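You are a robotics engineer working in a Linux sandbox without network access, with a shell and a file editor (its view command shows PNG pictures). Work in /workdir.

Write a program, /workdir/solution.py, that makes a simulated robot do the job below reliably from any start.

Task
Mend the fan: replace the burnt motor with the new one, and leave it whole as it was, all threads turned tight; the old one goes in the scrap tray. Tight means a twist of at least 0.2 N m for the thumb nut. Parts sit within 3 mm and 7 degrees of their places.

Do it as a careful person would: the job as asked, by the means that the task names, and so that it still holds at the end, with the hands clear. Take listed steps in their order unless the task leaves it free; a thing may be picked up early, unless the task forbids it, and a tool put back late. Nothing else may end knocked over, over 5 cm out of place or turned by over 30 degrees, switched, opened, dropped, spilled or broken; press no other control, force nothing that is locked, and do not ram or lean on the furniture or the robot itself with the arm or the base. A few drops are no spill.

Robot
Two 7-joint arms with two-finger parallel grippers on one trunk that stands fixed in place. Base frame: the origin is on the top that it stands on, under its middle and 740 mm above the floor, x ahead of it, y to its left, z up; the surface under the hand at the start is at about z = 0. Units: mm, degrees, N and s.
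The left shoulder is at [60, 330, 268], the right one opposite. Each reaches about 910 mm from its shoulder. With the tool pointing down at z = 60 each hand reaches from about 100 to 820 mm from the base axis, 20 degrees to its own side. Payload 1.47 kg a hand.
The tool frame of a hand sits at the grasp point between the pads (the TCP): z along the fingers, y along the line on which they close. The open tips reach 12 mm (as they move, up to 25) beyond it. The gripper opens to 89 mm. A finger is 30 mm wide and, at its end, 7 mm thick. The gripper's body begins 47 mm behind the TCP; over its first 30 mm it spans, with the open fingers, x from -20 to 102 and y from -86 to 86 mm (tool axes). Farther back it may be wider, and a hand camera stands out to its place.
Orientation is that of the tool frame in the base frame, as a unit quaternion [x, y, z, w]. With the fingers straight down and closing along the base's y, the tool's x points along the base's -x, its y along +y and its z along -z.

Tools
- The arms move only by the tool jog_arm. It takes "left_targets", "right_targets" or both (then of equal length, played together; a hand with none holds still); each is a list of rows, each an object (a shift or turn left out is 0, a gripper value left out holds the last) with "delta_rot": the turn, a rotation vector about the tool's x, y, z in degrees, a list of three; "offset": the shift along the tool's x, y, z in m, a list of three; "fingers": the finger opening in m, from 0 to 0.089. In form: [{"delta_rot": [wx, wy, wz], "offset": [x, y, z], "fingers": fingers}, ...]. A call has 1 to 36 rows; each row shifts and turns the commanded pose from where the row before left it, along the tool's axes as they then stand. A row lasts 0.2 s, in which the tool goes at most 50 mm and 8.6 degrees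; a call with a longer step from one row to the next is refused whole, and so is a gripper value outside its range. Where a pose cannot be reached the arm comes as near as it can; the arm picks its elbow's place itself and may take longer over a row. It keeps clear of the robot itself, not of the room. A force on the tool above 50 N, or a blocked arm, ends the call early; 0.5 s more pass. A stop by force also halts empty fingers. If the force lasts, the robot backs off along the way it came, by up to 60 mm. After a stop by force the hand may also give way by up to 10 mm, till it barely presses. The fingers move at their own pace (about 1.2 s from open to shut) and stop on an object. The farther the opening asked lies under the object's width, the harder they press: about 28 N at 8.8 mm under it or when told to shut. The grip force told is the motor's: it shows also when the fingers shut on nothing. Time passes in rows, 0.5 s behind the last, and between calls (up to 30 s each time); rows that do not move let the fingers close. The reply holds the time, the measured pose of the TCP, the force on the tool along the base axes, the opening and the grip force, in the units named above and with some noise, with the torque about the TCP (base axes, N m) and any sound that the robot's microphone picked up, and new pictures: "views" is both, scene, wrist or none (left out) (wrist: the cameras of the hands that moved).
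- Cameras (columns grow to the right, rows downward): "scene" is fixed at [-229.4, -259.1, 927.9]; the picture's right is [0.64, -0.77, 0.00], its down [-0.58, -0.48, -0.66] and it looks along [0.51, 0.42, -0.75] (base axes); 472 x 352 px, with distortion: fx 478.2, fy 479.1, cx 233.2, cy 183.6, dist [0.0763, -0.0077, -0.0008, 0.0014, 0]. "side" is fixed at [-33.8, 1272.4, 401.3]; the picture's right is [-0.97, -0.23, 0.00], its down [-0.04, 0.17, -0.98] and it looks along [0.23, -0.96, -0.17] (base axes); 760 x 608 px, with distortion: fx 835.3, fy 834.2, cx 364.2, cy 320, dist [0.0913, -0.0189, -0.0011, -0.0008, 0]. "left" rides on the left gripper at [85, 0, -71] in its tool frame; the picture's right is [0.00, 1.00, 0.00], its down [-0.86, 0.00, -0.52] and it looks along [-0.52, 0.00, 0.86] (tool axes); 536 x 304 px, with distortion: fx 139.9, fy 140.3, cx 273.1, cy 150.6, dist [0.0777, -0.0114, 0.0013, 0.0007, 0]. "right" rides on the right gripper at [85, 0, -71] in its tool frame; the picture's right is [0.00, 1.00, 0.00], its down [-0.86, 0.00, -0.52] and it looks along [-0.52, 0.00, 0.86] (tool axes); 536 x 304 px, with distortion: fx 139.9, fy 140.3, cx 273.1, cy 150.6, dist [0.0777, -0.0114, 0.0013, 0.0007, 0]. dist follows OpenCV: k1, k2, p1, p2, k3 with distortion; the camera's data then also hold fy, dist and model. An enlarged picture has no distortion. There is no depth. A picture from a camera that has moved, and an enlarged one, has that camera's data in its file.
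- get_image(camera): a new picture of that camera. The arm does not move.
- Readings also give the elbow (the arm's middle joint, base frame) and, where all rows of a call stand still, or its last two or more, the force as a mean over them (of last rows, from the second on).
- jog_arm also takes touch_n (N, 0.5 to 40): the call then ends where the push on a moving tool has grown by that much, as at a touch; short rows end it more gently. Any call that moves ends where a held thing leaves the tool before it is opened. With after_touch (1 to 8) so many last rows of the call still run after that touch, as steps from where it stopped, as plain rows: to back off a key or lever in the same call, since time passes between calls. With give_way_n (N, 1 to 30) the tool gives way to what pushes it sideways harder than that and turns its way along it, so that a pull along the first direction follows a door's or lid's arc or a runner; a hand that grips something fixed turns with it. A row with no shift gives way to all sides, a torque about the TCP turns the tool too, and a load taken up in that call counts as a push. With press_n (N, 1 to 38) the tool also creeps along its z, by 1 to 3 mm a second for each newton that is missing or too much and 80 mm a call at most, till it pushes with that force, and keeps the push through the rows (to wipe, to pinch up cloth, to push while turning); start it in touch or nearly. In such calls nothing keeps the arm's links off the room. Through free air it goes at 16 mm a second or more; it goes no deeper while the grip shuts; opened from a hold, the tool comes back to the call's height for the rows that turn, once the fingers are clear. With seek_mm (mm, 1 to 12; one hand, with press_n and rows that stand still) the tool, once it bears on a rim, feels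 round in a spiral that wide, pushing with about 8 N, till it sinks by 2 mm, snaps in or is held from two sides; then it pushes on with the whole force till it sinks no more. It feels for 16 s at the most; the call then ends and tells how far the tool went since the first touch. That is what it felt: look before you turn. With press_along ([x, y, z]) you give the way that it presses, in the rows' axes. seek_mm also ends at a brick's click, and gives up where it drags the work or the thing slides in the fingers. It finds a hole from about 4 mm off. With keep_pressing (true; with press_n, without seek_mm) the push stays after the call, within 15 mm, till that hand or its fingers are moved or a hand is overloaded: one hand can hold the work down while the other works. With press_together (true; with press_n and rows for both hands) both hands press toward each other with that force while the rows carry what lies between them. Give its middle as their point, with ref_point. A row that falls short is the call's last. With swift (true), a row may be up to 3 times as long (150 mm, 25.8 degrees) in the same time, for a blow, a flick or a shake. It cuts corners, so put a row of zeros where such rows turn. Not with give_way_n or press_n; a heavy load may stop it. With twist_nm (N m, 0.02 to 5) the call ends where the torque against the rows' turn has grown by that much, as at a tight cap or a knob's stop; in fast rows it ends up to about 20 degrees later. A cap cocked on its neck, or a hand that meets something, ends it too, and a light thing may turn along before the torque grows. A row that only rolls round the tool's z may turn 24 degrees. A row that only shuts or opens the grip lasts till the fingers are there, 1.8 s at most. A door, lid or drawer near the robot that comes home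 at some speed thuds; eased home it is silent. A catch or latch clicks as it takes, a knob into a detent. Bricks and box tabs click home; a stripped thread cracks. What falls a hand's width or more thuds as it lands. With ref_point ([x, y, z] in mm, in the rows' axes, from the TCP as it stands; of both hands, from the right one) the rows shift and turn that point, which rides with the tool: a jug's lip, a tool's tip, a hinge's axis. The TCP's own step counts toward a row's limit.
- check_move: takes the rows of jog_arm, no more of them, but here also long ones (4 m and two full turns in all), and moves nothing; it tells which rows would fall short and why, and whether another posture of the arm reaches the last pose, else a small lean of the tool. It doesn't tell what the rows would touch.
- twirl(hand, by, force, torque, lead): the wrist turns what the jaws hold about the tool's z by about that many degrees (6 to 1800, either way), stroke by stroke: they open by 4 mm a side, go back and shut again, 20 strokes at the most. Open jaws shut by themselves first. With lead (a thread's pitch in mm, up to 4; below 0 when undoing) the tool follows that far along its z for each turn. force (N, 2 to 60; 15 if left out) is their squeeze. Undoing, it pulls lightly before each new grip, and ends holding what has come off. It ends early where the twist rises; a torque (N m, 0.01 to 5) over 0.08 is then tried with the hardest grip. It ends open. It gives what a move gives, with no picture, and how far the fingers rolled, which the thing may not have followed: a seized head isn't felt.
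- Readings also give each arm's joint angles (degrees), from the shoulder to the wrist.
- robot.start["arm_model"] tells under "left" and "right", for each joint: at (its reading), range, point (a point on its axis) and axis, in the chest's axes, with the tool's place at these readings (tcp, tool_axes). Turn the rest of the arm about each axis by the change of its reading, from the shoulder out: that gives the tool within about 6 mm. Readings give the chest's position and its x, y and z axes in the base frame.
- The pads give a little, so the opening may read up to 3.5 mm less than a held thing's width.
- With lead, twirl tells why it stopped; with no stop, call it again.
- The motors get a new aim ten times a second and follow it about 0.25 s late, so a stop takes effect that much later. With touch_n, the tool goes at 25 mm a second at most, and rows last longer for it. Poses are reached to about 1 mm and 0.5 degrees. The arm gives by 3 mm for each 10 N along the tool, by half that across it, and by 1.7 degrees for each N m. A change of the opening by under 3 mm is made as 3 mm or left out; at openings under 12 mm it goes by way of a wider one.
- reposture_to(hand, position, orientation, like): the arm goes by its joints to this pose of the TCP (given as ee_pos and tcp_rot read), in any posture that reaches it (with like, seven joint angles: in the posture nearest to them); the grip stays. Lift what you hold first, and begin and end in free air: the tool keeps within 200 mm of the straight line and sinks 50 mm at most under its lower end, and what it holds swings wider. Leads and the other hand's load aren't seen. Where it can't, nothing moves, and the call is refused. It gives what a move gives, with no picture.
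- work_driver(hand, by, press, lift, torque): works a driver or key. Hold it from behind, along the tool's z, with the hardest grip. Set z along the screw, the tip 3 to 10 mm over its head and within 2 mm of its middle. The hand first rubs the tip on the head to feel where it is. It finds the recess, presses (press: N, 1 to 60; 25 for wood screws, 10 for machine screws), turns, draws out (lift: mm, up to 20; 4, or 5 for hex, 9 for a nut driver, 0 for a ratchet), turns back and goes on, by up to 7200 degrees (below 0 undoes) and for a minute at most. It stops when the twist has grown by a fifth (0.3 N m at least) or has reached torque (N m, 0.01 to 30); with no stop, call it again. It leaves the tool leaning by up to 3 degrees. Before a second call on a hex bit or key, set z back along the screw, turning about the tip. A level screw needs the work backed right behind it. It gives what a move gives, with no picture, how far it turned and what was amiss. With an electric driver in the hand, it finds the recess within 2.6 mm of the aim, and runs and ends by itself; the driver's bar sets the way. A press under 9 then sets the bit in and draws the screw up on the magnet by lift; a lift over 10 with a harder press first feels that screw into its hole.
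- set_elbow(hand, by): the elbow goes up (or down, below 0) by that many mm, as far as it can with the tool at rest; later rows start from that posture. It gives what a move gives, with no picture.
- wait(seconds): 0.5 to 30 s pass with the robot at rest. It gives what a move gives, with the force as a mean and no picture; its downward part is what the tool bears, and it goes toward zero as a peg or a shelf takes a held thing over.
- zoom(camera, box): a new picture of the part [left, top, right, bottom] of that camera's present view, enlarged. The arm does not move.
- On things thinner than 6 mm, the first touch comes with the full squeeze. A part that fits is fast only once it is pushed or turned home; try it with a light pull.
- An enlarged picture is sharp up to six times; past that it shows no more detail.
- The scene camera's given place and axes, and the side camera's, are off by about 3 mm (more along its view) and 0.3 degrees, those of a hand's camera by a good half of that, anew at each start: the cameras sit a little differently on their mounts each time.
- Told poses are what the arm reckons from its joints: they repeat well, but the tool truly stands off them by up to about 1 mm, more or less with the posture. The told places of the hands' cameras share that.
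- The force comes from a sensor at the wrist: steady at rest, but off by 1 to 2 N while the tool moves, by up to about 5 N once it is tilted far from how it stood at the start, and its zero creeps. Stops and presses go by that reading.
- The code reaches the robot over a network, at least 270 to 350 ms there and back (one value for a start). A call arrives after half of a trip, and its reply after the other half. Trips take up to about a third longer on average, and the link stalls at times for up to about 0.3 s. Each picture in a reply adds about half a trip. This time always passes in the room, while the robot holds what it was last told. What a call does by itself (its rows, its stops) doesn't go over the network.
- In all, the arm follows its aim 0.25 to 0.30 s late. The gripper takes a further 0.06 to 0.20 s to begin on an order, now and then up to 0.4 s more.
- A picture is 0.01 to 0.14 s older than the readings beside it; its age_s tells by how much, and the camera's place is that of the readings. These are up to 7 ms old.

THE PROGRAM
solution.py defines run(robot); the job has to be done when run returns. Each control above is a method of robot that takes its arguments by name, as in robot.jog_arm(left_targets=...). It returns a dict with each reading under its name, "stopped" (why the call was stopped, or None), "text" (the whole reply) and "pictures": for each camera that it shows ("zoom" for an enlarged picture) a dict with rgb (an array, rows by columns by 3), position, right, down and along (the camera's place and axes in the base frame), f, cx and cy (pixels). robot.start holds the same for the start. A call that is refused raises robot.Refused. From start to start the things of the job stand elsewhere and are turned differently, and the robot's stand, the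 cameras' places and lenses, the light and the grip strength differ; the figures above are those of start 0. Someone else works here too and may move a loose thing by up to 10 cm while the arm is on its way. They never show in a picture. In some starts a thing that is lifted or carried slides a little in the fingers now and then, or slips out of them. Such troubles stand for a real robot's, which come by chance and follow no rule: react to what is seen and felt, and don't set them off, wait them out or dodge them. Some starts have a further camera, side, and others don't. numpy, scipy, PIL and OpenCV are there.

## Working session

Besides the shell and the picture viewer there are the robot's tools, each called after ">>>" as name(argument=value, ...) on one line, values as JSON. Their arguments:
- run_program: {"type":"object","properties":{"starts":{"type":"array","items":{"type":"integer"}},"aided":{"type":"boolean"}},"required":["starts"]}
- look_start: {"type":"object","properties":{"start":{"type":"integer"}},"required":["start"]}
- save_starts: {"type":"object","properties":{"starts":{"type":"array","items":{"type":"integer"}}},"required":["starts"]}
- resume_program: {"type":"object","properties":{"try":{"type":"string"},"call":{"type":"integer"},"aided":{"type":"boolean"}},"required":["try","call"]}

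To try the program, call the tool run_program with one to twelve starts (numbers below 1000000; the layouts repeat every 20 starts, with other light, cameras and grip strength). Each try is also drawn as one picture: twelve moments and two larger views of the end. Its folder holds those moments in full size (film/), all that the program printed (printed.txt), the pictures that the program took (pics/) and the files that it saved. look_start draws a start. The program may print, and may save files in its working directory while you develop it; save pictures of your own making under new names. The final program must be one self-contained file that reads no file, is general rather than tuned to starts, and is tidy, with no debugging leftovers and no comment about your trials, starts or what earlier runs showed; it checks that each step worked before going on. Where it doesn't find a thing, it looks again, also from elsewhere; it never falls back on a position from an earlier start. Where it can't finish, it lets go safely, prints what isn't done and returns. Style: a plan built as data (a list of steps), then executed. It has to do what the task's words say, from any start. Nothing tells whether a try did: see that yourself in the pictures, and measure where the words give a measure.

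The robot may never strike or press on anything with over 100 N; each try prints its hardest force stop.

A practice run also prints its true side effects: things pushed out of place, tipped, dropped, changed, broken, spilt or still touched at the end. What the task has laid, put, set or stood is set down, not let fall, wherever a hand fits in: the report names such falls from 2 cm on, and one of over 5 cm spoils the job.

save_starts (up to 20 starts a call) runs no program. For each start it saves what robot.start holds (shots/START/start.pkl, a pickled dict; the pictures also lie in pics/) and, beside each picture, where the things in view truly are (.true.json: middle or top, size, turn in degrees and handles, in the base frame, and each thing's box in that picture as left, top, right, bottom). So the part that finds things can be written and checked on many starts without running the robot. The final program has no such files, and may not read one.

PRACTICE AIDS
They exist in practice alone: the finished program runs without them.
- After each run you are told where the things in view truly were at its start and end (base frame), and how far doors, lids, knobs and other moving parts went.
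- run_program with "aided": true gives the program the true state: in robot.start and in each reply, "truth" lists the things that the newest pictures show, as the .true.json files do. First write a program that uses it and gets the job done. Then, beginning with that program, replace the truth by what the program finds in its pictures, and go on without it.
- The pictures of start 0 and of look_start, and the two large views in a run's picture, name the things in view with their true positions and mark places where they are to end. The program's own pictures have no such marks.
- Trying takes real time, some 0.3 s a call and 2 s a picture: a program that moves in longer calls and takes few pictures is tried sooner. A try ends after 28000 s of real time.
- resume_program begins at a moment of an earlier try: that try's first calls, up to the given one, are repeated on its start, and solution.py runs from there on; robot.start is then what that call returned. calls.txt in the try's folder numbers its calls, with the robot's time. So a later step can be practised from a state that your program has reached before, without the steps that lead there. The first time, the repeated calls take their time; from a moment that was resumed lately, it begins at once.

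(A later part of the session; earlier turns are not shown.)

```bash
cd /workdir && cat build.sh && wc -l src/*.py && cat src/a_geometry.py src/b_shapes.py
```

```text
#!/bin/bash
# usage: build.sh [final | STEPS]
cd /workdir
cat src/[a-f]_*.py > solution.py
if [ "$1" != final ]; then [ -n "$1" ] && echo "STEPS = $1" >> solution.py; cat dev/harness.py >> solution.py; fi
python -m pyflakes solution.py 2>/dev/null | head; python -c "compile(open('solution.py').read(),'s','exec')"
  186 src/a_geometry.py
  127 src/b_shapes.py
  208 src/c_vision.py
  237 src/d_arm.py
  194 src/e_room.py
  498 src/f_job.py
 1450 total
"""Mend the fan: take it apart, swap the burnt motor for the new one and build it up again.

Everything is found with the hand cameras, by matching simple solid models of the parts to the
pictures.  Lengths are in mm, angles in degrees and forces in N; poses are in the base frame
unless said otherwise.  The job itself is the list PLAN at the end of this file.
"""
from dataclasses import dataclass
from functools import lru_cache
from itertools import islice, product
from operator import itemgetter

import cv2
import numpy as np
from scipy.ndimage import distance_transform_edt, maximum_filter1d
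from scipy.spatial.transform import Rotation


# ------------------------------------------------------------------------------------ geometry

def wrap(angle, period=360.0):
    return (angle + period / 2) % period - period / 2


def unit(vectors):
    return vectors / np.maximum(np.linalg.norm(vectors, axis=-1, keepdims=True), 1e-9)


def ramp(value, low, high):
    return np.clip((value - low) / (high - low), 0, 1)


def spin(*rotation_vector):
    return Rotation.from_rotvec(rotation_vector, degrees=True).as_matrix()


class Pose:
    """A place t and a turn R.  Multiplying chains two poses; calling one moves points."""

    def __init__(self, t=(0, 0, 0), R=np.eye(3)):
        self.t, self.R = np.array(t, float), R

    def __mul__(self, other):
        return Pose(self(other.t), self.R @ other.R)

    def __call__(self, points):
        return np.asarray(points, float) @ self.R.T + self.t

    @property
    def inverse(self):
        return Pose(-self.t @ self.R, self.R.T)

    @property
    def yaw(self):
        return np.degrees(np.arctan2(self.R[1, 0] - self.R[0, 1], self.R[0, 0] + self.R[1, 1]))

    @property
    def lean(self):
        return np.degrees(np.arccos(np.clip(self.R[2, 2], -1, 1)))

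    def shifted(self, shift):
        return Pose(self.t + shift, self.R)

    def raised(self, height):
        return self.shifted([0, 0, height])

    def at_height(self, z):
        return self.raised(z - self.t[2])

    def turn_to(self, other):
        """The rotation vector, in this pose's own axes, that turns it like the other."""
        return Rotation.from_matrix(self.R.T @ other.R).as_rotvec(degrees=True)

    def towards(self, other, share):
        return Pose(self.t + share * (other.t - self.t), self.R @ spin(*share * self.turn_to(other)))


def upright(x=0.0, y=0.0, z=0.0, yaw=0.0):
    return Pose([x, y, z], spin(0, 0, yaw))


def hand_down(point, yaw, tilt=0.0):
    """A tool pose with the fingers down and the camera on the side that yaw points to.

    A positive tilt leans the hand away from the camera's side, so that the camera rises.
    """
    return Pose(point, spin(0, 0, yaw) @ np.diag([1.0, -1, -1]) @ spin(0, tilt, 0))


def circle(radius, z, x=0.0, y=0.0, count=24):
    angles = np.linspace(0, 2 * np.pi, count + 1)
    return np.stack([x + radius * np.cos(angles), y + radius * np.sin(angles), z + 0 * angles], 1)


def rectangle(x0, x1, y0, y1, z):
    return np.array([[x0, y0, z], [x1, y0, z], [x1, y1, z], [x0, y1, z], [x0, y0, z]], float)


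def along(line, spacing):
    """Evenly spread points on a line of corners, and the line's direction at each."""
    line = np.asarray(line, float)
    steps = np.diff(line, axis=0)
    run = np.r_[0, np.cumsum(np.linalg.norm(steps, axis=1))]
    count = int(run[-1] / spacing + 0.77)
    at = (np.arange(count) + 0.5) * run[-1] / max(count, 1)
    piece = np.searchsorted(run, at) - 1
    directions = unit(steps[piece])
    return line[piece] + directions * (at - run[piece])[:, None], directions


def dots(line, spacing):
    return along(line, spacing)[0]


def around(points, count):
    """The points repeated count times round the z axis."""
    return [upright(yaw=360 * k / count)(points) for k in range(count)]


class Shape:
    """A body made of upright cylinders (x, y, radius, z0, z1) and boxes (x0, x1, y0, y1, z0, z1).

    Further edges come as lines of corners, and thin rods as (line, radius).  Colours names
    points at which a picture should show a colour.  The body looks the same again after a
    turn by period about its z axis.
    """

    def __init__(self, cylinders=(), boxes=(), lines=(), rods=(), colours=None, period=360, spacing=3.0):
        self.cylinders = np.array(cylinders, float).reshape(-1, 5)
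        self.boxes = np.array(boxes, float).reshape(-1, 3, 2)
        self.colours = {name: np.vstack(points) for name, points in (colours or {}).items()}
        self.period = period
        lines, rods = list(lines), list(rods)
        for x, y, radius, z0, z1 in cylinders:
            lines += [circle(radius, z, x, y, 60) for z in (z0, z1)]
            rods.append(([[x, y, z0], [x, y, z1]], radius))
        for x0, x1, y0, y1, z0, z1 in boxes:
            lines += [rectangle(x0, x1, y0, y1, z) for z in (z0, z1)]
            lines += [[[x, y, z0], [x, y, z1]] for x in (x0, x1) for y in (y0, y1)]
        edges = [(line, 0) for line in lines] + [(line, side * radius) for line, radius in rods for side in (-1, 1)]
        samples = [(*along(line, spacing), offset) for line, offset in edges]
        self.points = np.vstack([points for points, _, _ in samples])
        self.tangents = np.vstack([tangents for _, tangents, _ in samples])
        self.offsets = np.hstack([np.full(len(points), offset) for points, _, offset in samples])
        self.low, self.high = self.points.min(0), self.points.max(0)
        self.middle = (self.low + self.high) / 2
        self.size = np.linalg.norm(self.points - self.middle, axis=1).max()
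        self.radius = np.linalg.norm(self.points[:, :2], axis=1).max()

    def outline(self, eye):
        """The edge points as they lie when seen from eye."""
        return self.points + self.offsets[:, None] * unit(np.cross(self.tangents, eye - self.points))

    def hides(self, points, eye, skin=0.25):
        """Which points cannot be seen from eye, because the body is in the way."""
        start, ray = points[:, None], (eye - points)[:, None] + 1e-7
        ends = (self.boxes + [skin, -skin] - start[..., None]) / ray[..., None]
        boxed = np.maximum(ends.min(-1).max(-1), 0) < np.minimum(ends.max(-1).min(-1), 1)
        ends = (self.cylinders[:, 3:] + [skin, -skin] - start[..., 2:]) / ray[..., 2:]
        off, flat = start[..., :2] - self.cylinders[:, :2], ray[..., :2]
        speed = (flat ** 2).sum(-1)
        nearest = -(off * flat).sum(-1) / speed
        half = np.sqrt(np.maximum(0, nearest ** 2 - ((off ** 2).sum(-1) - (self.cylinders[:, 2] - skin) ** 2) / speed))
        enter = np.maximum(np.maximum(nearest - half, ends.min(-1)), 0)
        leave = np.minimum(np.minimum(nearest + half, ends.max(-1)), 1)
        return boxed.any(1) | (enter < leave).any(1)

    def distance(self, points):
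        """How far each of the points is from the body."""
        at = points[..., None, :]
        outside = np.maximum(0, np.maximum(self.boxes[..., 0] - at, at - self.boxes[..., 1]))
        across = np.linalg.norm(at[..., :2] - self.cylinders[:, :2], axis=-1) - self.cylinders[:, 2]
        beyond = np.maximum(self.cylinders[:, 3] - at[..., 2], at[..., 2] - self.cylinders[:, 4])
        return np.minimum(np.linalg.norm(outside, axis=-1).min(-1, initial=np.inf),
                          np.hypot(np.maximum(across, 0), np.maximum(beyond, 0)).min(-1, initial=np.inf))


def gap(movers, obstacles, enough=25.0):
    """The least distance between two lists of (shape, pose), told only up to enough."""
    least = enough
    for pair in product(movers, obstacles):
        for (solid, place), (other, other_place) in (pair, pair[::-1]):
            if np.linalg.norm(place(solid.middle) - other_place(other.middle)) < solid.size + other.size + least:
                points = (place.inverse * other_place)(other.points)
                near = ((points > solid.low - least) & (points < solid.high + least)).all(1)
                least = solid.distance(points[near]).min(initial=least)
    return least


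# -------------------------------------------------------------------------------------- shapes
# Each shape has its origin under its axis.  The motor's coil lies towards x, in the fan too.

CORNERS = list(product((-70, 70), repeat=2))
STUDS = (-54, 54)
BLADE = [(9.2, 1.8, 15.1), (24.5, 5.4, 15.1), (42.2, 12.2, 15.5), (50.9, 10.7, 15.5), (55.2, 1.5, 15.2),
         (54.4, -9.6, 8.1), (51.3, -19.5, 2.1), (44.2, -27.4, 1.4), (34.5, -27.3, 1.2), (18.8, -15.9, 1.0),
         (6.9, -6.4, 0.9)]

FRAME = Shape(
    cylinders=[(x, y, *part) for x, y in CORNERS for part in ((5.35, 6, 98), (3, 98, 105))]
    + [(0, y, *part) for y in STUDS for part in ((5.8, 6, 49), (3, 49, 65))] + [(0, 0, 13, 6, 12)],
    boxes=[(-83.8, 83.8, -83.8, 83.8, 0, 5.6)],
    colours={"solid": [dots(rectangle(-79, 79, -79, 79, 6), 20), circle(35, 6, count=6)],
             "mat": [dots(rectangle(-91, 91, -91, 91, 6), 23)]},
    period=90, spacing=4)
GUARD = Shape(
    cylinders=[(x, y, 7.35, 0, 12.1) for x, y in CORNERS] + [(0, 0, 15.9, 8.9, 24.6)],
    rods=[(circle(radius, 10.6, count=60), 1.3) for radius in (28, 41, 54, 67)]
    + [(spoke, 2.55) for spoke in around([[12, 12, 10.6], [64, 64, 10.6]], 4)],
    colours={"solid": [circle(4, 12, x, y, 4) for x, y in CORNERS] + [circle(12, 24, count=8)],
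             "mat": [circle(84, 12, count=4), circle(47, 12, count=4)] + around([[84, 56, 12], [56, 84, 12]], 4)},
    period=90, spacing=4)
WHEEL = Shape(
    cylinders=[(0, 0, 8.95, 0, 29.4)], lines=around(BLADE, 5),
    colours={"solid": around([[22, -5, 9], [40, 6, 9], [50, 0, 9], [47, -16, 9], [37, -19, 9]], 5),
             "mat": around([[42, 22, 9], [62, 0, 9], [59, -17, 9]], 5)},
    period=72, spacing=2.5)
NUT = Shape(
    cylinders=[(0, 0, 12.45, 6.4, 16.5)], lines=[circle(3.3, 16.5), circle(1, 0)],
    colours={"brass": [circle(9, 16, count=10)], "mat": [circle(17, 16, count=10)]},
    period=1, spacing=1.5)
BRIDGE = Shape(
    boxes=[(-16.7, 16.7, -65.6, 65.6, 9.9, 12.5), (-16.7, -15.3, -59, 59, 0, 9.9), (15.3, 16.7, -59, 59, 0, 9.9)],
    lines=[circle(10.4, 12.5)] + [circle(3.65, 12.5, 0, y) for y in STUDS],
    colours={"solid": [dots(rectangle(-13, 13, -62, 62, 12), 13)], "mat": [dots(rectangle(-22, 22, -71, 71, 12), 15)]},
    period=180, spacing=2.5)
GROMMET = Shape(
    cylinders=[(0, 0, 12.3, 0, 10.2), (0, 0, 9.5, 10.2, 14.8)], lines=[circle(7.5, 14.8)],
    colours={"dark": [circle(10, 10, count=10)], "mat": [circle(17, 10, count=10)]},
    period=1, spacing=1.5)
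BURNT_MOTOR, NEW_MOTOR = (Shape(
    cylinders=[(0, 0, 10.85, 23.9, 30.2), (0, 0, 7, 30.2, 37.3), (0, 0, 1.9, 37.3, 81.3)],
    boxes=[(-21.4, 42.4, -23, 23, 9.8, 23.9), (23.9, 47.9, -15.9, 15.9, 1, 34.4)],
    colours={coil: [dots(rectangle(27, 45, -12, 12, 34), 8)], "solid": [dots(rectangle(-17, 20, -19, 19, 24), 12)],
             "mat": [dots(rectangle(-28, 58, -30, 30, 24), 15)]},
    spacing=2.5) for coil in ("dark", "blue"))
TRAY = Shape(
    boxes=[(-65, -62, -75, 75, 0, 34), (62, 65, -75, 75, 0, 34), (-65, 65, -75, -72, 0, 34), (-65, 65, 72, 75, 0, 34)],
    colours={"red": [dots(rectangle(-58, 58, -68, 68, 34), 18)], "mat": [dots(rectangle(-72, 72, -82, 82, 34), 20)]},
    period=180, spacing=6)
LEAFLET = Shape(
    boxes=[(0.575 * z - 97, 97, -212, 212, z, z + 22) for z in range(0, 264, 22)],
    colours={"solid": [dots([[-91, -205, 10], [-91, 205, 10]], 25)]
             + [[[0.575 * z - 97, y, z] for y in (-203, 203)] for z in (10, 60, 60, 120, 120)],
             "mat": [dots([[-105, -205, 0], [-105, 205, 0]], 25)]
             + [[[0.575 * z - 97, y, z] for y in (-222, 222)] for z in (10, 60, 60, 120, 120)]},
    spacing=25)
COLUMNS = Shape(cylinders=[(60, y, *part) for y in (-330, 330) for part in ((65, 0, 20), (48, 20, 330))], spacing=20)
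MAST = Shape(
    cylinders=[(0, 0, 52, 0, 70)],
    boxes=[(-40, 75, -32, 32, 65, 115)] + [(-z / 4 - 20, 45 - z / 4, -25, 25, z, z + 100) for z in range(110, 800, 100)],
    spacing=20)


@lru_cache(maxsize=None)
def gripper(opening):
    """The fingers and the gripper's body, in the tool frame."""
    tip = np.interp(opening, [0, 24, 50, 70, 89], [24, 25, 22.8, 18.5, 12.2])
    finger = [(15.5, 7, tip - 8, tip), (15.5, 13, -18, tip - 8), (8, 24, -30, -12), (8, 52, -50, -28)]
    return Shape(boxes=[(-24, 37, -51, 51, -150, -47)]
                 + [(-half, half, *sorted((side * opening / 2, side * (opening / 2 + thick))), z0, z1)
                    for half, thick, z0, z1 in finger for side in (-1, 1)], spacing=8)


WRIST = Shape(cylinders=[(0, 0, 52, -300, -150)], boxes=[(76, 108, -14, 14, -98, -63), (37, 92, -10, 10, -150, -85)],
              spacing=15)


@dataclass
class Handling:
    """How a part is held and fitted."""
    width: float                # of the part between the fingers
    tips: tuple                 # where the finger tips go, as (x, z) on the part
    lead: float                 # how far above its seat it can first meet the fan
    turns: tuple = tuple(range(0, 360, 30))     # the yaws that the hand may have on the part
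    tilts: tuple = (0,)
    squeeze: float = 0.0        # the opening asked when gripping

    @property
    def opening(self):
        return self.width + 12

    def grips(self):
        """The poses that the part may have in the tool frame."""
        back = Pose([0, 0, -gripper(round(self.width)).high[2]])
        return [(hand_down([self.tips[0], 0, self.tips[1]], turn, tilt) * back).inverse
                for turn in self.turns for tilt in self.tilts]


@dataclass(eq=False)
class Thing:
    name: str
    shape: Shape
    handling: Handling = None
    seat: Pose = None           # its place in the fan, in the frame's axes
    pose: Pose = None
    place: str = "table"        # or "fan", "hand", "tray" or "lost"
    tight: bool = False         # the fan has to be held down to get it off


def list_things():
    motor = Handling(46, (14, 15), 10, turns=(0, 180), tilts=(0, -20, 20))
    nut = Handling(24.8, (0, 6), 14)
    things = [
        Thing("frame", FRAME), Thing("tray", TRAY), Thing("leaflet", LEAFLET),
        Thing("new motor", NEW_MOTOR, motor, upright(z=6)),
        Thing("burnt motor", BURNT_MOTOR, motor, upright(z=6), place="fan"),
        Thing("grommet", GROMMET, Handling(24.8, (0, 2), 50, squeeze=19), upright(z=38), place="fan"),
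        Thing("bridge", BRIDGE, Handling(34, (0, 5), 48, turns=(-90, 90)), upright(z=40), place="fan"),
        Thing("first nut", NUT, nut, upright(0, STUDS[0], 52), place="fan"),
        Thing("second nut", NUT, nut, upright(0, STUDS[1], 52), place="fan"),
        Thing("wheel", WHEEL, Handling(18, (0, 19.5), 19), upright(z=70), place="fan"),
        Thing("guard", GUARD, Handling(32, (0, 14), 9), upright(z=98), place="fan", tight=True)]
    return {thing.name: thing for thing in things}
```

```bash
cd /workdir && cat src/c_vision.py src/d_arm.py
```

```text
# -------------------------------------------------------------------------------------- vision

class View:
    """A picture with its camera.  Mount corrects the camera's told place (mm) and turn (degrees)."""

    def __init__(self, picture, mount=np.zeros(6), fingers=()):
        self.told = Pose(picture["position"], np.array([picture[k] for k in ("right", "down", "along")], float).T)
        self.focal = np.array([picture["f"], picture.get("fy") or picture["f"]])
        self.centre = np.array([picture["cx"], picture["cy"]])
        self.distortion = picture.get("dist")
        self.rgb = np.asarray(picture["rgb"], np.float32)
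        self.fingers = list(fingers)
        self.remount(mount)
        smooth = cv2.GaussianBlur(np.sqrt(self.rgb + 6), (0, 0), 0.9)
        self.slopes = [cv2.Sobel(smooth, -1, 1, 0) / 8, cv2.Sobel(smooth, -1, 0, 1) / 8]
        self.grain = max(0.04, float(np.median(np.linalg.norm(self.slopes[0], axis=2))))

    def remount(self, mount):
        self.camera = self.told * Pose(mount[:3], spin(*mount[3:]))
        self.eye = self.camera.t

    def project(self, points):
        local = self.camera.inverse(points)
        depth = np.maximum(local[..., 2], 1.0)
        x, y = local[..., 0] / depth, local[..., 1] / depth
        if self.distortion is not None:
            k1, k2, p1, p2 = self.distortion[:4]
            r2 = np.minimum(x * x + y * y, 5.0)
            gain = 1 + k1 * r2 + k2 * r2 * r2
            x, y = (x * gain + 2 * p1 * x * y + p2 * (r2 + 2 * x * x),
                    y * gain + 2 * p2 * x * y + p1 * (r2 + 2 * y * y))
        return np.stack([x, y], -1) * self.focal + self.centre

    def shows(self, pixels):
        return ((pixels > 2) & (pixels < np.array(self.rgb.shape[1::-1]) - 3)).all(-1)

    @staticmethod
    def sample(image, pixels, outside=0.0):
        return cv2.remap(image, pixels.astype(np.float32), None, cv2.INTER_LINEAR, borderValue=outside)

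    @lru_cache(maxsize=12)
    def colour(self, name):
        """How surely each pixel has the named colour, from 0 to 1; shadows hardly change it."""
        r, g, b = np.log(cv2.GaussianBlur(self.rgb, (0, 0), 0.8) + 8).transpose(2, 0, 1)
        mat = ramp(2 * g - r - b, 0.12, 0.22) * ramp(g - r, 0.0, 0.08)
        if name == "dark":
            return (1 - mat) * ramp(np.percentile(g, 70) - g, 0.5, 0.9).astype(np.float32)
        return {"mat": mat,
                "blue": ramp(b - r, 0.2, 0.45) * ramp(b - g, 0.06, 0.2),
                "red": ramp(r - g, 0.6, 1.0),
                "brass": ramp(np.minimum(r, g) - b, 0.2, 0.45) * ramp(g - r, -0.6, -0.4)}[name]

    def edges(self, shape, pose, others=()):
        """The visible edge points of a shape, their pixels, their normals in the picture, and
        by how many pixels each edge moves along its normal for a mm along each base axis."""
        points, tangents = pose(shape.outline(pose.inverse(self.eye))), shape.tangents @ pose.R.T
        pixels = self.project(points)
        seen = self.shows(pixels)
        for body, place in [(shape, pose), *others, *self.fingers]:
            seen[seen] = ~body.hides(place.inverse(points[seen]), place.inverse(self.eye))
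        points, pixels = points[seen], pixels[seen]
        normals = unit(self.project(points + 0.1 * tangents[seen]) - pixels)[:, ::-1] * [1, -1]
        gains = [((self.project(points + 0.1 * axis) - pixels) * normals).sum(1) * 10 for axis in np.eye(3)]
        return points, pixels, normals, np.stack(gains, 1)

    def profiles(self, pixels, normals, reach):
        """The strength, from 0 to 1, of edges with these normals, up to reach pixels to each side."""
        if not len(pixels):
            return np.zeros((0, 2 * reach + 1))
        track = pixels[:, None] + np.arange(-reach, reach + 1)[:, None] * normals[:, None]
        by_x, by_y = (self.sample(slope, track) for slope in self.slopes)
        nx, ny = normals[:, 0, None, None], normals[:, 1, None, None]
        strength = np.linalg.norm(by_x * nx + by_y * ny, axis=2) - 0.5 * np.linalg.norm(by_y * nx - by_x * ny, axis=2)
        strength = np.maximum(0, strength - self.grain)
        return strength / (strength + 0.25 + 2 * self.grain)

    def nearest_edges(self, pixels, normals, reach=4):
        """How far along its normal the likeliest edge lies from each pixel, and its weight."""
        profiles = self.profiles(pixels, normals, reach + 1)
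        before, here, after = profiles[:, :-2], profiles[:, 1:-1], profiles[:, 2:]
        offsets = np.arange(-reach, reach + 1) + (after - before) / np.maximum(4 * here - 2 * (before + after), 1e-6)
        weights = np.where((here > before) & (here >= after), here ** 2 / (1 + (offsets / (reach / 3)) ** 2) ** 2, 0)
        best = np.arange(len(pixels)), weights.argmax(1)
        return np.clip(offsets[best], -reach, reach), weights[best]


def moved(pose, change, pivot):
    """The pose shifted by change[:3] and turned about pivot by change[3:], both in base axes."""
    turn = spin(*change[3:])
    return Pose(pivot + change[:3] + turn @ (pose.t - pivot), turn @ pose.R)


def leverage(points, gains, pivot):
    """Pixels of edge movement for each mm of shift and each degree of turn about pivot."""
    return np.hstack([gains, np.radians(np.cross(points - pivot, gains))])


def fit(view, shape, guess, play, others=(), axes=np.eye(3)):
    """Lay a shape on the picture's edges.  Play is how far it may shift along and turn about the
    given axes from the guess.  Returns its pose and how well the edges agree, from 0 to 1."""
    pose, pivot = guess, guess(shape.middle)
    scale = np.kron(np.eye(2), axes) * play
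    trials = np.random.default_rng(0).uniform(-1, 1, (2500, 6))
    trials[0] = state = np.zeros(6)
    for spread in (1, 0.5, 0.2):
        points, pixels, normals, gains = view.edges(shape, pose, others)
        if len(points) < 12:
            return guess, 0.0
        shifts = spread * trials @ (leverage(points, gains, pivot) @ scale).T
        reach = int(min(np.abs(shifts).max(), 90)) + 1
        profiles = maximum_filter1d(view.profiles(pixels, normals, reach), 1 + 2 * int(shifts.std() / 6), axis=1)
        hits = profiles[np.arange(len(points)), np.clip(np.rint(shifts).astype(int), -reach, reach) + reach]
        scores = hits.mean(1) * (1 - 0.04 * ((state + spread * trials) ** 2)[:, np.nonzero(play)[0]].mean(1))
        state = state + spread * trials[scores.argmax()]
        pose = moved(guess, scale @ state, pivot)
    for reach in (6, 5, 4, 4, 3, 3):
        points, pixels, normals, gains = view.edges(shape, pose, others)
        offsets, weights = view.nearest_edges(pixels, normals, reach)
        rows = leverage(points, gains, pivot) @ scale
        weighted = rows.T * weights * 60 / max(len(points), 60)
        state = state + np.linalg.solve(weighted @ rows + np.eye(6), weighted @ offsets - state)
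        pose = moved(guess, scale @ state, pivot)
    return pose, agreement(view, shape, pose, others)


def agreement(view, shape, pose, others=()):
    """The share of a shape's visible edges that the picture has in the same place."""
    _, pixels, normals, _ = view.edges(shape, pose, others)
    return float(np.sum(ramp(view.nearest_edges(pixels, normals)[1], 0.02, 0.1)) / max(len(pixels), 20))


def likeness(view, shape, pose):
    """How well a picture has the colours of a shape that stands on the bare mat, from 0 to 1."""
    score = 1.0
    for name, points in shape.colours.items():
        found = view.sample(view.colour("mat" if name == "solid" else name), view.project(pose(points))[None]).mean()
        score *= 1 - found if name == "solid" else found
    return float(score)


def calibrate(views, shape, pose):
    """Work out a hand camera's mount from views of one thing that stands on the table.
    Returns the mount and the thing's pose."""
    doubt = np.array([2, 2, 2, 0.2, 0.2, 0.2, 50, 50, 0.3, 0.05, 0.05, 20])
    starts = [fit(view, shape, pose, [5, 5, 0, 0, 0, 2])[0] for view in views]
    state = np.zeros(12)
    for round_ in range(10):
        normal, pull = np.eye(12), -state
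        place = moved(pose, (doubt * state)[6:], pose.t)
        for view, start in zip(views, starts):
            matched = start if round_ == 0 else place
            points, pixels, normals, gains = view.edges(shape, matched)
            offsets, weights = view.nearest_edges(pixels, normals)
            offsets = offsets + ((points - place(matched.inverse(points))) * gains).sum(1)
            by_camera = -leverage(points, gains, view.eye) @ np.kron(np.eye(2), view.camera.R)
            rows = np.hstack([by_camera, leverage(points, gains, pose.t)]) * doubt
            weighted = rows.T * weights * 100 / max(len(points), 100)
            normal, pull = normal + weighted @ rows, pull + weighted @ offsets
        state = state + np.linalg.solve(normal, pull)
        for view in views:
            view.remount((doubt * state)[:6])
    return (doubt * state)[:6], moved(pose, (doubt * state)[6:], pose.t)


class Chart:
    """The colours that some views show, laid out on a grid over the table at any height."""

    def __init__(self, views, low, high, cell):
        self.views, self.low, self.cell, self.layers = views, np.array(low, float), cell, {}
        axes = [np.arange(a, b, cell) for a, b in zip(low, high)]
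        self.grid = np.stack(np.meshgrid(*axes, indexing="ij"), -1)

    def layer(self, name, z):
        """Bare mat counts where any view shows it; 'solid' is the opposite.  Unseen cells are 0."""
        if (name, z) not in self.layers:
            points = np.dstack([self.grid, np.full(self.grid.shape[:2], z)])
            colour = "mat" if name == "solid" else name
            found = np.max([v.sample(v.colour(colour), v.project(points), -1.0) for v in self.views], 0)
            self.layers[name, z] = np.where(found < 0, 0, 1 - found if name == "solid" else found)
        return self.layers[name, z]

    def lookup(self, layer, points):
        cells = np.clip(np.rint((points[:, :2] - self.low) / self.cell).astype(int), 0, np.array(layer.shape) - 1)
        return layer[tuple(cells.T)]

    def search(self, shape, z=0.0, count=3):
        """The likeliest poses of a shape that stands upright at height z, as (score, pose)."""
        margin = int(max(np.abs(p[:, :2]).max() for p in shape.colours.values()) * 1.5 / self.cell) + 1
        rows, columns = self.grid.shape[:2]
        padded = {(name, h): np.pad(self.layer(name, z + h), margin)
                  for name, points in shape.colours.items() for h in set(points[:, 2])}
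        best, best_yaw = np.zeros((2, rows, columns))
        for yaw in np.arange(0, shape.period, max(3.0, np.degrees(1.5 * self.cell / shape.radius))):
            score = 1.0
            for name, points in shape.colours.items():
                cells = margin + np.rint(upright(yaw=yaw)(points)[:, :2] / self.cell).astype(int)
                score = score * sum(padded[name, h][i:i + rows, j:j + columns]
                                    for (i, j), h in zip(cells, points[:, 2])) / len(points)
            best_yaw[score > best] = yaw
            best = np.maximum(best, score)
        best, found = cv2.GaussianBlur(best, (0, 0), 1.0), []
        for _ in range(count):
            cell = np.unravel_index(best.argmax(), best.shape)
            found.append((float(best[cell]), upright(*self.grid[cell], z, best_yaw[cell])))
            best[np.linalg.norm(self.grid - self.grid[cell], axis=2) < shape.radius] = 0
        return found


# ---------------------------------------------------------------------------------------- arms

class Trouble(Exception):
    """A step did not go as planned."""


class Slipped(Trouble):
    """The part has left the fingers."""


class Moved(Trouble):
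    """A thing is no longer where it was seen."""


class Link:
    """The robot and its latest readings."""

    def __init__(self, robot):
        self.robot, self.readings = robot, dict(robot.start)

    def call(self, control, **arguments):
        try:
            reply = getattr(self.robot, control)(**arguments)
        except self.robot.Refused as refusal:
            raise Trouble(f"{control} was refused: {refusal}") from refusal
        self.readings.update(reply)
        return reply


class Arm:
    GIVE = np.array([0.15, 0.15, 0.3])      # mm for each newton, along the tool's axes

    def __init__(self, link, side):
        start = link.robot.start
        self.link, self.side, self.outward = link, side, 1 if side == "left" else -1
        model, chest = start["arm_model"][side], Pose(start["chest position"], np.array(start["chest axes"]).T)
        self.zero, self.limits = np.array(model["at"]), np.array(model["range"])
        self.pivots, self.axes = chest(model["point"]), unit(np.array(model["axis"]) @ chest.R.T)
        self.tool = chest * Pose(model["tcp"], np.array(model["tool_axes"]).T)
        self.shoulder = self.pivots[0]
        self.lens = View(start["pictures"][side], fingers=[(gripper(round(self.opening)), self.pose)])
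        self.lens_tool = self.pose
        self.mount = np.zeros(6)
        self.aim = self.pose
        self.load = self.grip = None        # the thing held, and its pose in the tool frame
        self.flipped = False                # the wrist is to be turned over, to reach close to the shoulder
        self.resting, self.rest_posture = False, self.joints
        self.station = self.joints, self.pose       # where it stays while the other arm works
        self.way_back = []                  # while it holds the fan down: the poses by which it came

    def read(self, name):
        return np.array(self.link.readings[f"{self.side}_{name}"], float)

    @property
    def pose(self):
        return Pose(self.read("ee_pos"), Rotation.from_quat(self.read("tcp_rot")).as_matrix())

    @property
    def joints(self):
        return self.read("joint angles")

    @property
    def force(self):
        return self.read("contact_force")

    @property
    def opening(self):
        return float(self.read("grip_width"))

    def holds(self, thing):
        wide_enough = self.opening > 0.6 * thing.handling.width
        return wide_enough and self.opening < thing.handling.width + 4 and self.read("gripper_force") > 3

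    def bodies(self, pose, opening=None):
        """The hand, with what it carries, as (shape, pose) for a pose of the tool."""
        hand = [(gripper(round(self.opening if opening is None else opening)), pose), (WRIST, pose)]
        return hand + ([(self.load.shape, pose * self.grip)] if self.load else [])

    # Kinematics: each of these works on many postures at once.

    def forward(self, joints):
        """The joints' places and axes, and the tool's place and turn."""
        R, t = np.tile(np.eye(3), (len(joints), 1, 1)), np.zeros((len(joints), 3))
        places, axes = [], []
        for pivot, axis, angles in zip(self.pivots, self.axes, (joints - self.zero).T):
            places.append(R @ pivot + t)
            axes.append(R @ axis)
            turn = Rotation.from_rotvec(axes[-1] * angles[:, None], degrees=True).as_matrix()
            R, t = turn @ R, np.einsum("nij,nj->ni", turn, t - places[-1]) + places[-1]
        return np.stack(places, 1), np.stack(axes, 1), R @ self.tool.t + t, R @ self.tool.R

    def solve(self, joints, goal, free=np.ones(7)):
        """Bring the tool to goal by the least joint movement; also tells which postures get there."""
        for _ in range(20):
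            places, axes, t, R = self.forward(joints)
            error = np.hstack([goal.t - t, 250 * Rotation.from_matrix(goal.R @ R.transpose(0, 2, 1)).as_rotvec()])
            reached = np.linalg.norm(error, axis=1) < 1.5
            if reached.all():
                break
            J = np.concatenate([np.cross(axes, t[:, None] - places), 250 * axes], 2) * free[:, None]
            step = (J @ np.linalg.solve(J.transpose(0, 2, 1) @ J + 100 * np.eye(6), error[..., None]))[..., 0]
            joints = joints + np.degrees(step / np.maximum(1, np.abs(step).max(1, keepdims=True) / 0.35))
        return joints, reached

    def postures(self, goal, flipped):
        """Postures that reach goal, with the elbow swung to either side."""
        rolls = (0,) if goal.lean > 165 else (-70, 0, 70)
        seeds = [(-10, 150, roll - 180 * side, -45) for roll in rolls for side in (-1, 1)] if flipped else \
            [(-20, 130, roll, 60) for roll in rolls]
        joints = np.array([[0, lift, swing, bend, roll, pitch, 0.0]
                           for lift, bend, roll, pitch in seeds for swing in range(-75, 76, 15)])
        _, axes, t, _ = self.forward(joints)
        bearings = [np.arctan2(p[..., 1] - self.shoulder[1], p[..., 0] - self.shoulder[0]) for p in (goal.t, t)]
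        joints[:, 0] = np.degrees(bearings[0] - bearings[1]) * axes[:, 0, 2]
        _, axes, _, R = self.forward(joints)
        roll = R.transpose(0, 2, 1) @ goal.R
        joints[:, 6] = (np.degrees(np.arctan2(roll[:, 1, 0] - roll[:, 0, 1], roll[:, 0, 0] + roll[:, 1, 1]))
                        * (axes[:, 6] * R[:, :, 2]).sum(1))
        joints, reached = self.solve(joints, goal, free=np.array([1, 1, 0, 1, 1, 1, 1]))
        joints = wrap(joints[reached] - self.limits.mean(1)) + self.limits.mean(1)
        return joints[(joints[:, 5] < 0) == flipped]

    def tool_poses(self, joints):
        return [Pose(t, R) for t, R in zip(*self.forward(joints)[2:])]

    def skeleton(self, joints):
        """Points along the upper arm, the forearm and the hand."""
        places, _, t, _ = self.forward(joints)
        corners = [places[:, 1], places[:, 3], places[:, 5], places[:, 6], t]
        return np.stack([a + (b - a) * share for a, b in zip(corners, corners[1:]) for share in (0.5, 1)], 1)

    # Moves

    def command(self, control, **arguments):
        """A call that moves this arm; checks afterwards that the load is still there."""
        self.resting = False
        reply = self.link.call(control, **arguments)
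        if reply["stopped"]:
            self.take_aim()
        if self.load and not self.holds(self.load):
            thing, self.load = self.load, None
            thing.place, thing.pose = "lost", upright(*self.pose.t[:2], 0, thing.pose.yaw)
            raise Slipped(f"the {thing.name} slipped out of the fingers")
        return reply

    def take_aim(self):
        pose = self.pose
        self.aim = pose.shifted(-pose.R @ (self.GIVE * (self.force @ pose.R)))

    def jog(self, rows, **options):
        return self.command("jog_arm", **{f"{self.side}_targets": rows}, **options)

    @staticmethod
    def rows(start, goal, step):
        count = int(max(np.linalg.norm(goal.t - start.t) / step, np.linalg.norm(start.turn_to(goal)) / 8)) + 1
        poses = [start.towards(goal, k / count) for k in range(count + 1)]
        return [{"offset": (a.inverse(b.t) / 1000).tolist(), "delta_rot": a.turn_to(b).tolist()}
                for a, b in zip(poses, poses[1:])]

    def move(self, goal, step=40.0, touch=None, opening=None):
        """Go in a straight line.  With touch, stop at that force and tell whether it was felt."""
        rows = self.rows(self.aim, goal, step)
        if opening is not None:
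            rows[0]["fingers"] = opening / 1000
        self.aim = goal
        for first in range(0, len(rows), 36):
            stopped = self.jog(rows[first:first + 36], **({"touch_n": touch} if touch else {}))["stopped"]
            if stopped and touch and "as much as was asked" in stopped:
                return True
            if stopped:
                raise Trouble(f"the {self.side} arm was stopped: {stopped}")
        return False

    def settle(self, goal, within=0.6, opening=None):
        """Go to a pose in free air and correct what is left."""
        self.move(goal, opening=opening)
        for _ in range(2):
            if np.linalg.norm(self.pose.t - goal.t) < within and np.linalg.norm(self.pose.turn_to(goal)) < 0.6:
                return
            self.aim = self.pose
            self.move(goal)
        if np.linalg.norm(self.pose.t - goal.t) > within + 2:
            raise Trouble(f"the {self.side} hand did not get to its place")

    def can_move(self, goal):
        rows = self.rows(self.aim, goal, 30)[:36]
        return "fall short" not in self.link.call("check_move", **{f"{self.side}_targets": rows})["text"]

    def swing(self, goal, joints):
        """Go to a pose by the joints."""
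        self.aim, start = goal, self.aim
        try:
            stopped = self.command("reposture_to", hand=self.side, position=goal.t.tolist(), like=joints.tolist(),
                                   orientation=Rotation.from_matrix(goal.R).as_quat().tolist())["stopped"]
        except Trouble:
            self.take_aim()
            raise
        if stopped:
            raise Trouble(f"the {self.side} arm was stopped: {stopped}")

    def set_fingers(self, opening):
        if abs(opening - self.opening) > 2:
            self.jog([{"fingers": opening / 1000}, {}])

    def push(self, force, rounds=5, until=None):
        """Bear on what the hand touches till the force on the tool is this one (base axes).
        Ends early, and says so, when the sound named by until is heard."""
        for _ in range(rounds):
            missing = force - self.force
            if np.linalg.norm(missing) < 1 + 0.05 * np.linalg.norm(force):
                break
            self.move(self.aim.shifted(-self.aim.R @ (0.9 * self.GIVE * (missing @ self.aim.R))), step=2.5)
            if until and until in self.link.readings["text"]:
                return True
        return False

    def twirl(self, **options):
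        reply = self.link.call("twirl", hand=self.side, **options)
        self.take_aim()
        return reply

    def look(self, points=None, margin=0.0):
        """A picture from this hand, enlarged to the points and margin mm round them."""
        if points is None:
            picture = self.link.call("get_image", camera=self.side)["pictures"][self.side]
        else:
            points = np.vstack([points + [x, y, 0] for x, y in product((-margin, margin), repeat=2)])
            pixels = self.lens.project((self.lens_tool * self.pose.inverse)(points))
            full = np.array(self.lens.rgb.shape[1::-1])
            low, high = np.clip(pixels.min(0), 0, full), np.clip(pixels.max(0), 0, full)
            size = np.clip(high - low, full / 6, full)
            low = np.clip((low + high - size) / 2, 0, full - size)
            box = [int(edge) for edge in (*low, *(low + size))]
            picture = self.link.call("zoom", camera=self.side, box=box)["pictures"]["zoom"]
        return View(picture, self.mount, [(gripper(round(self.opening)), self.pose)])
```

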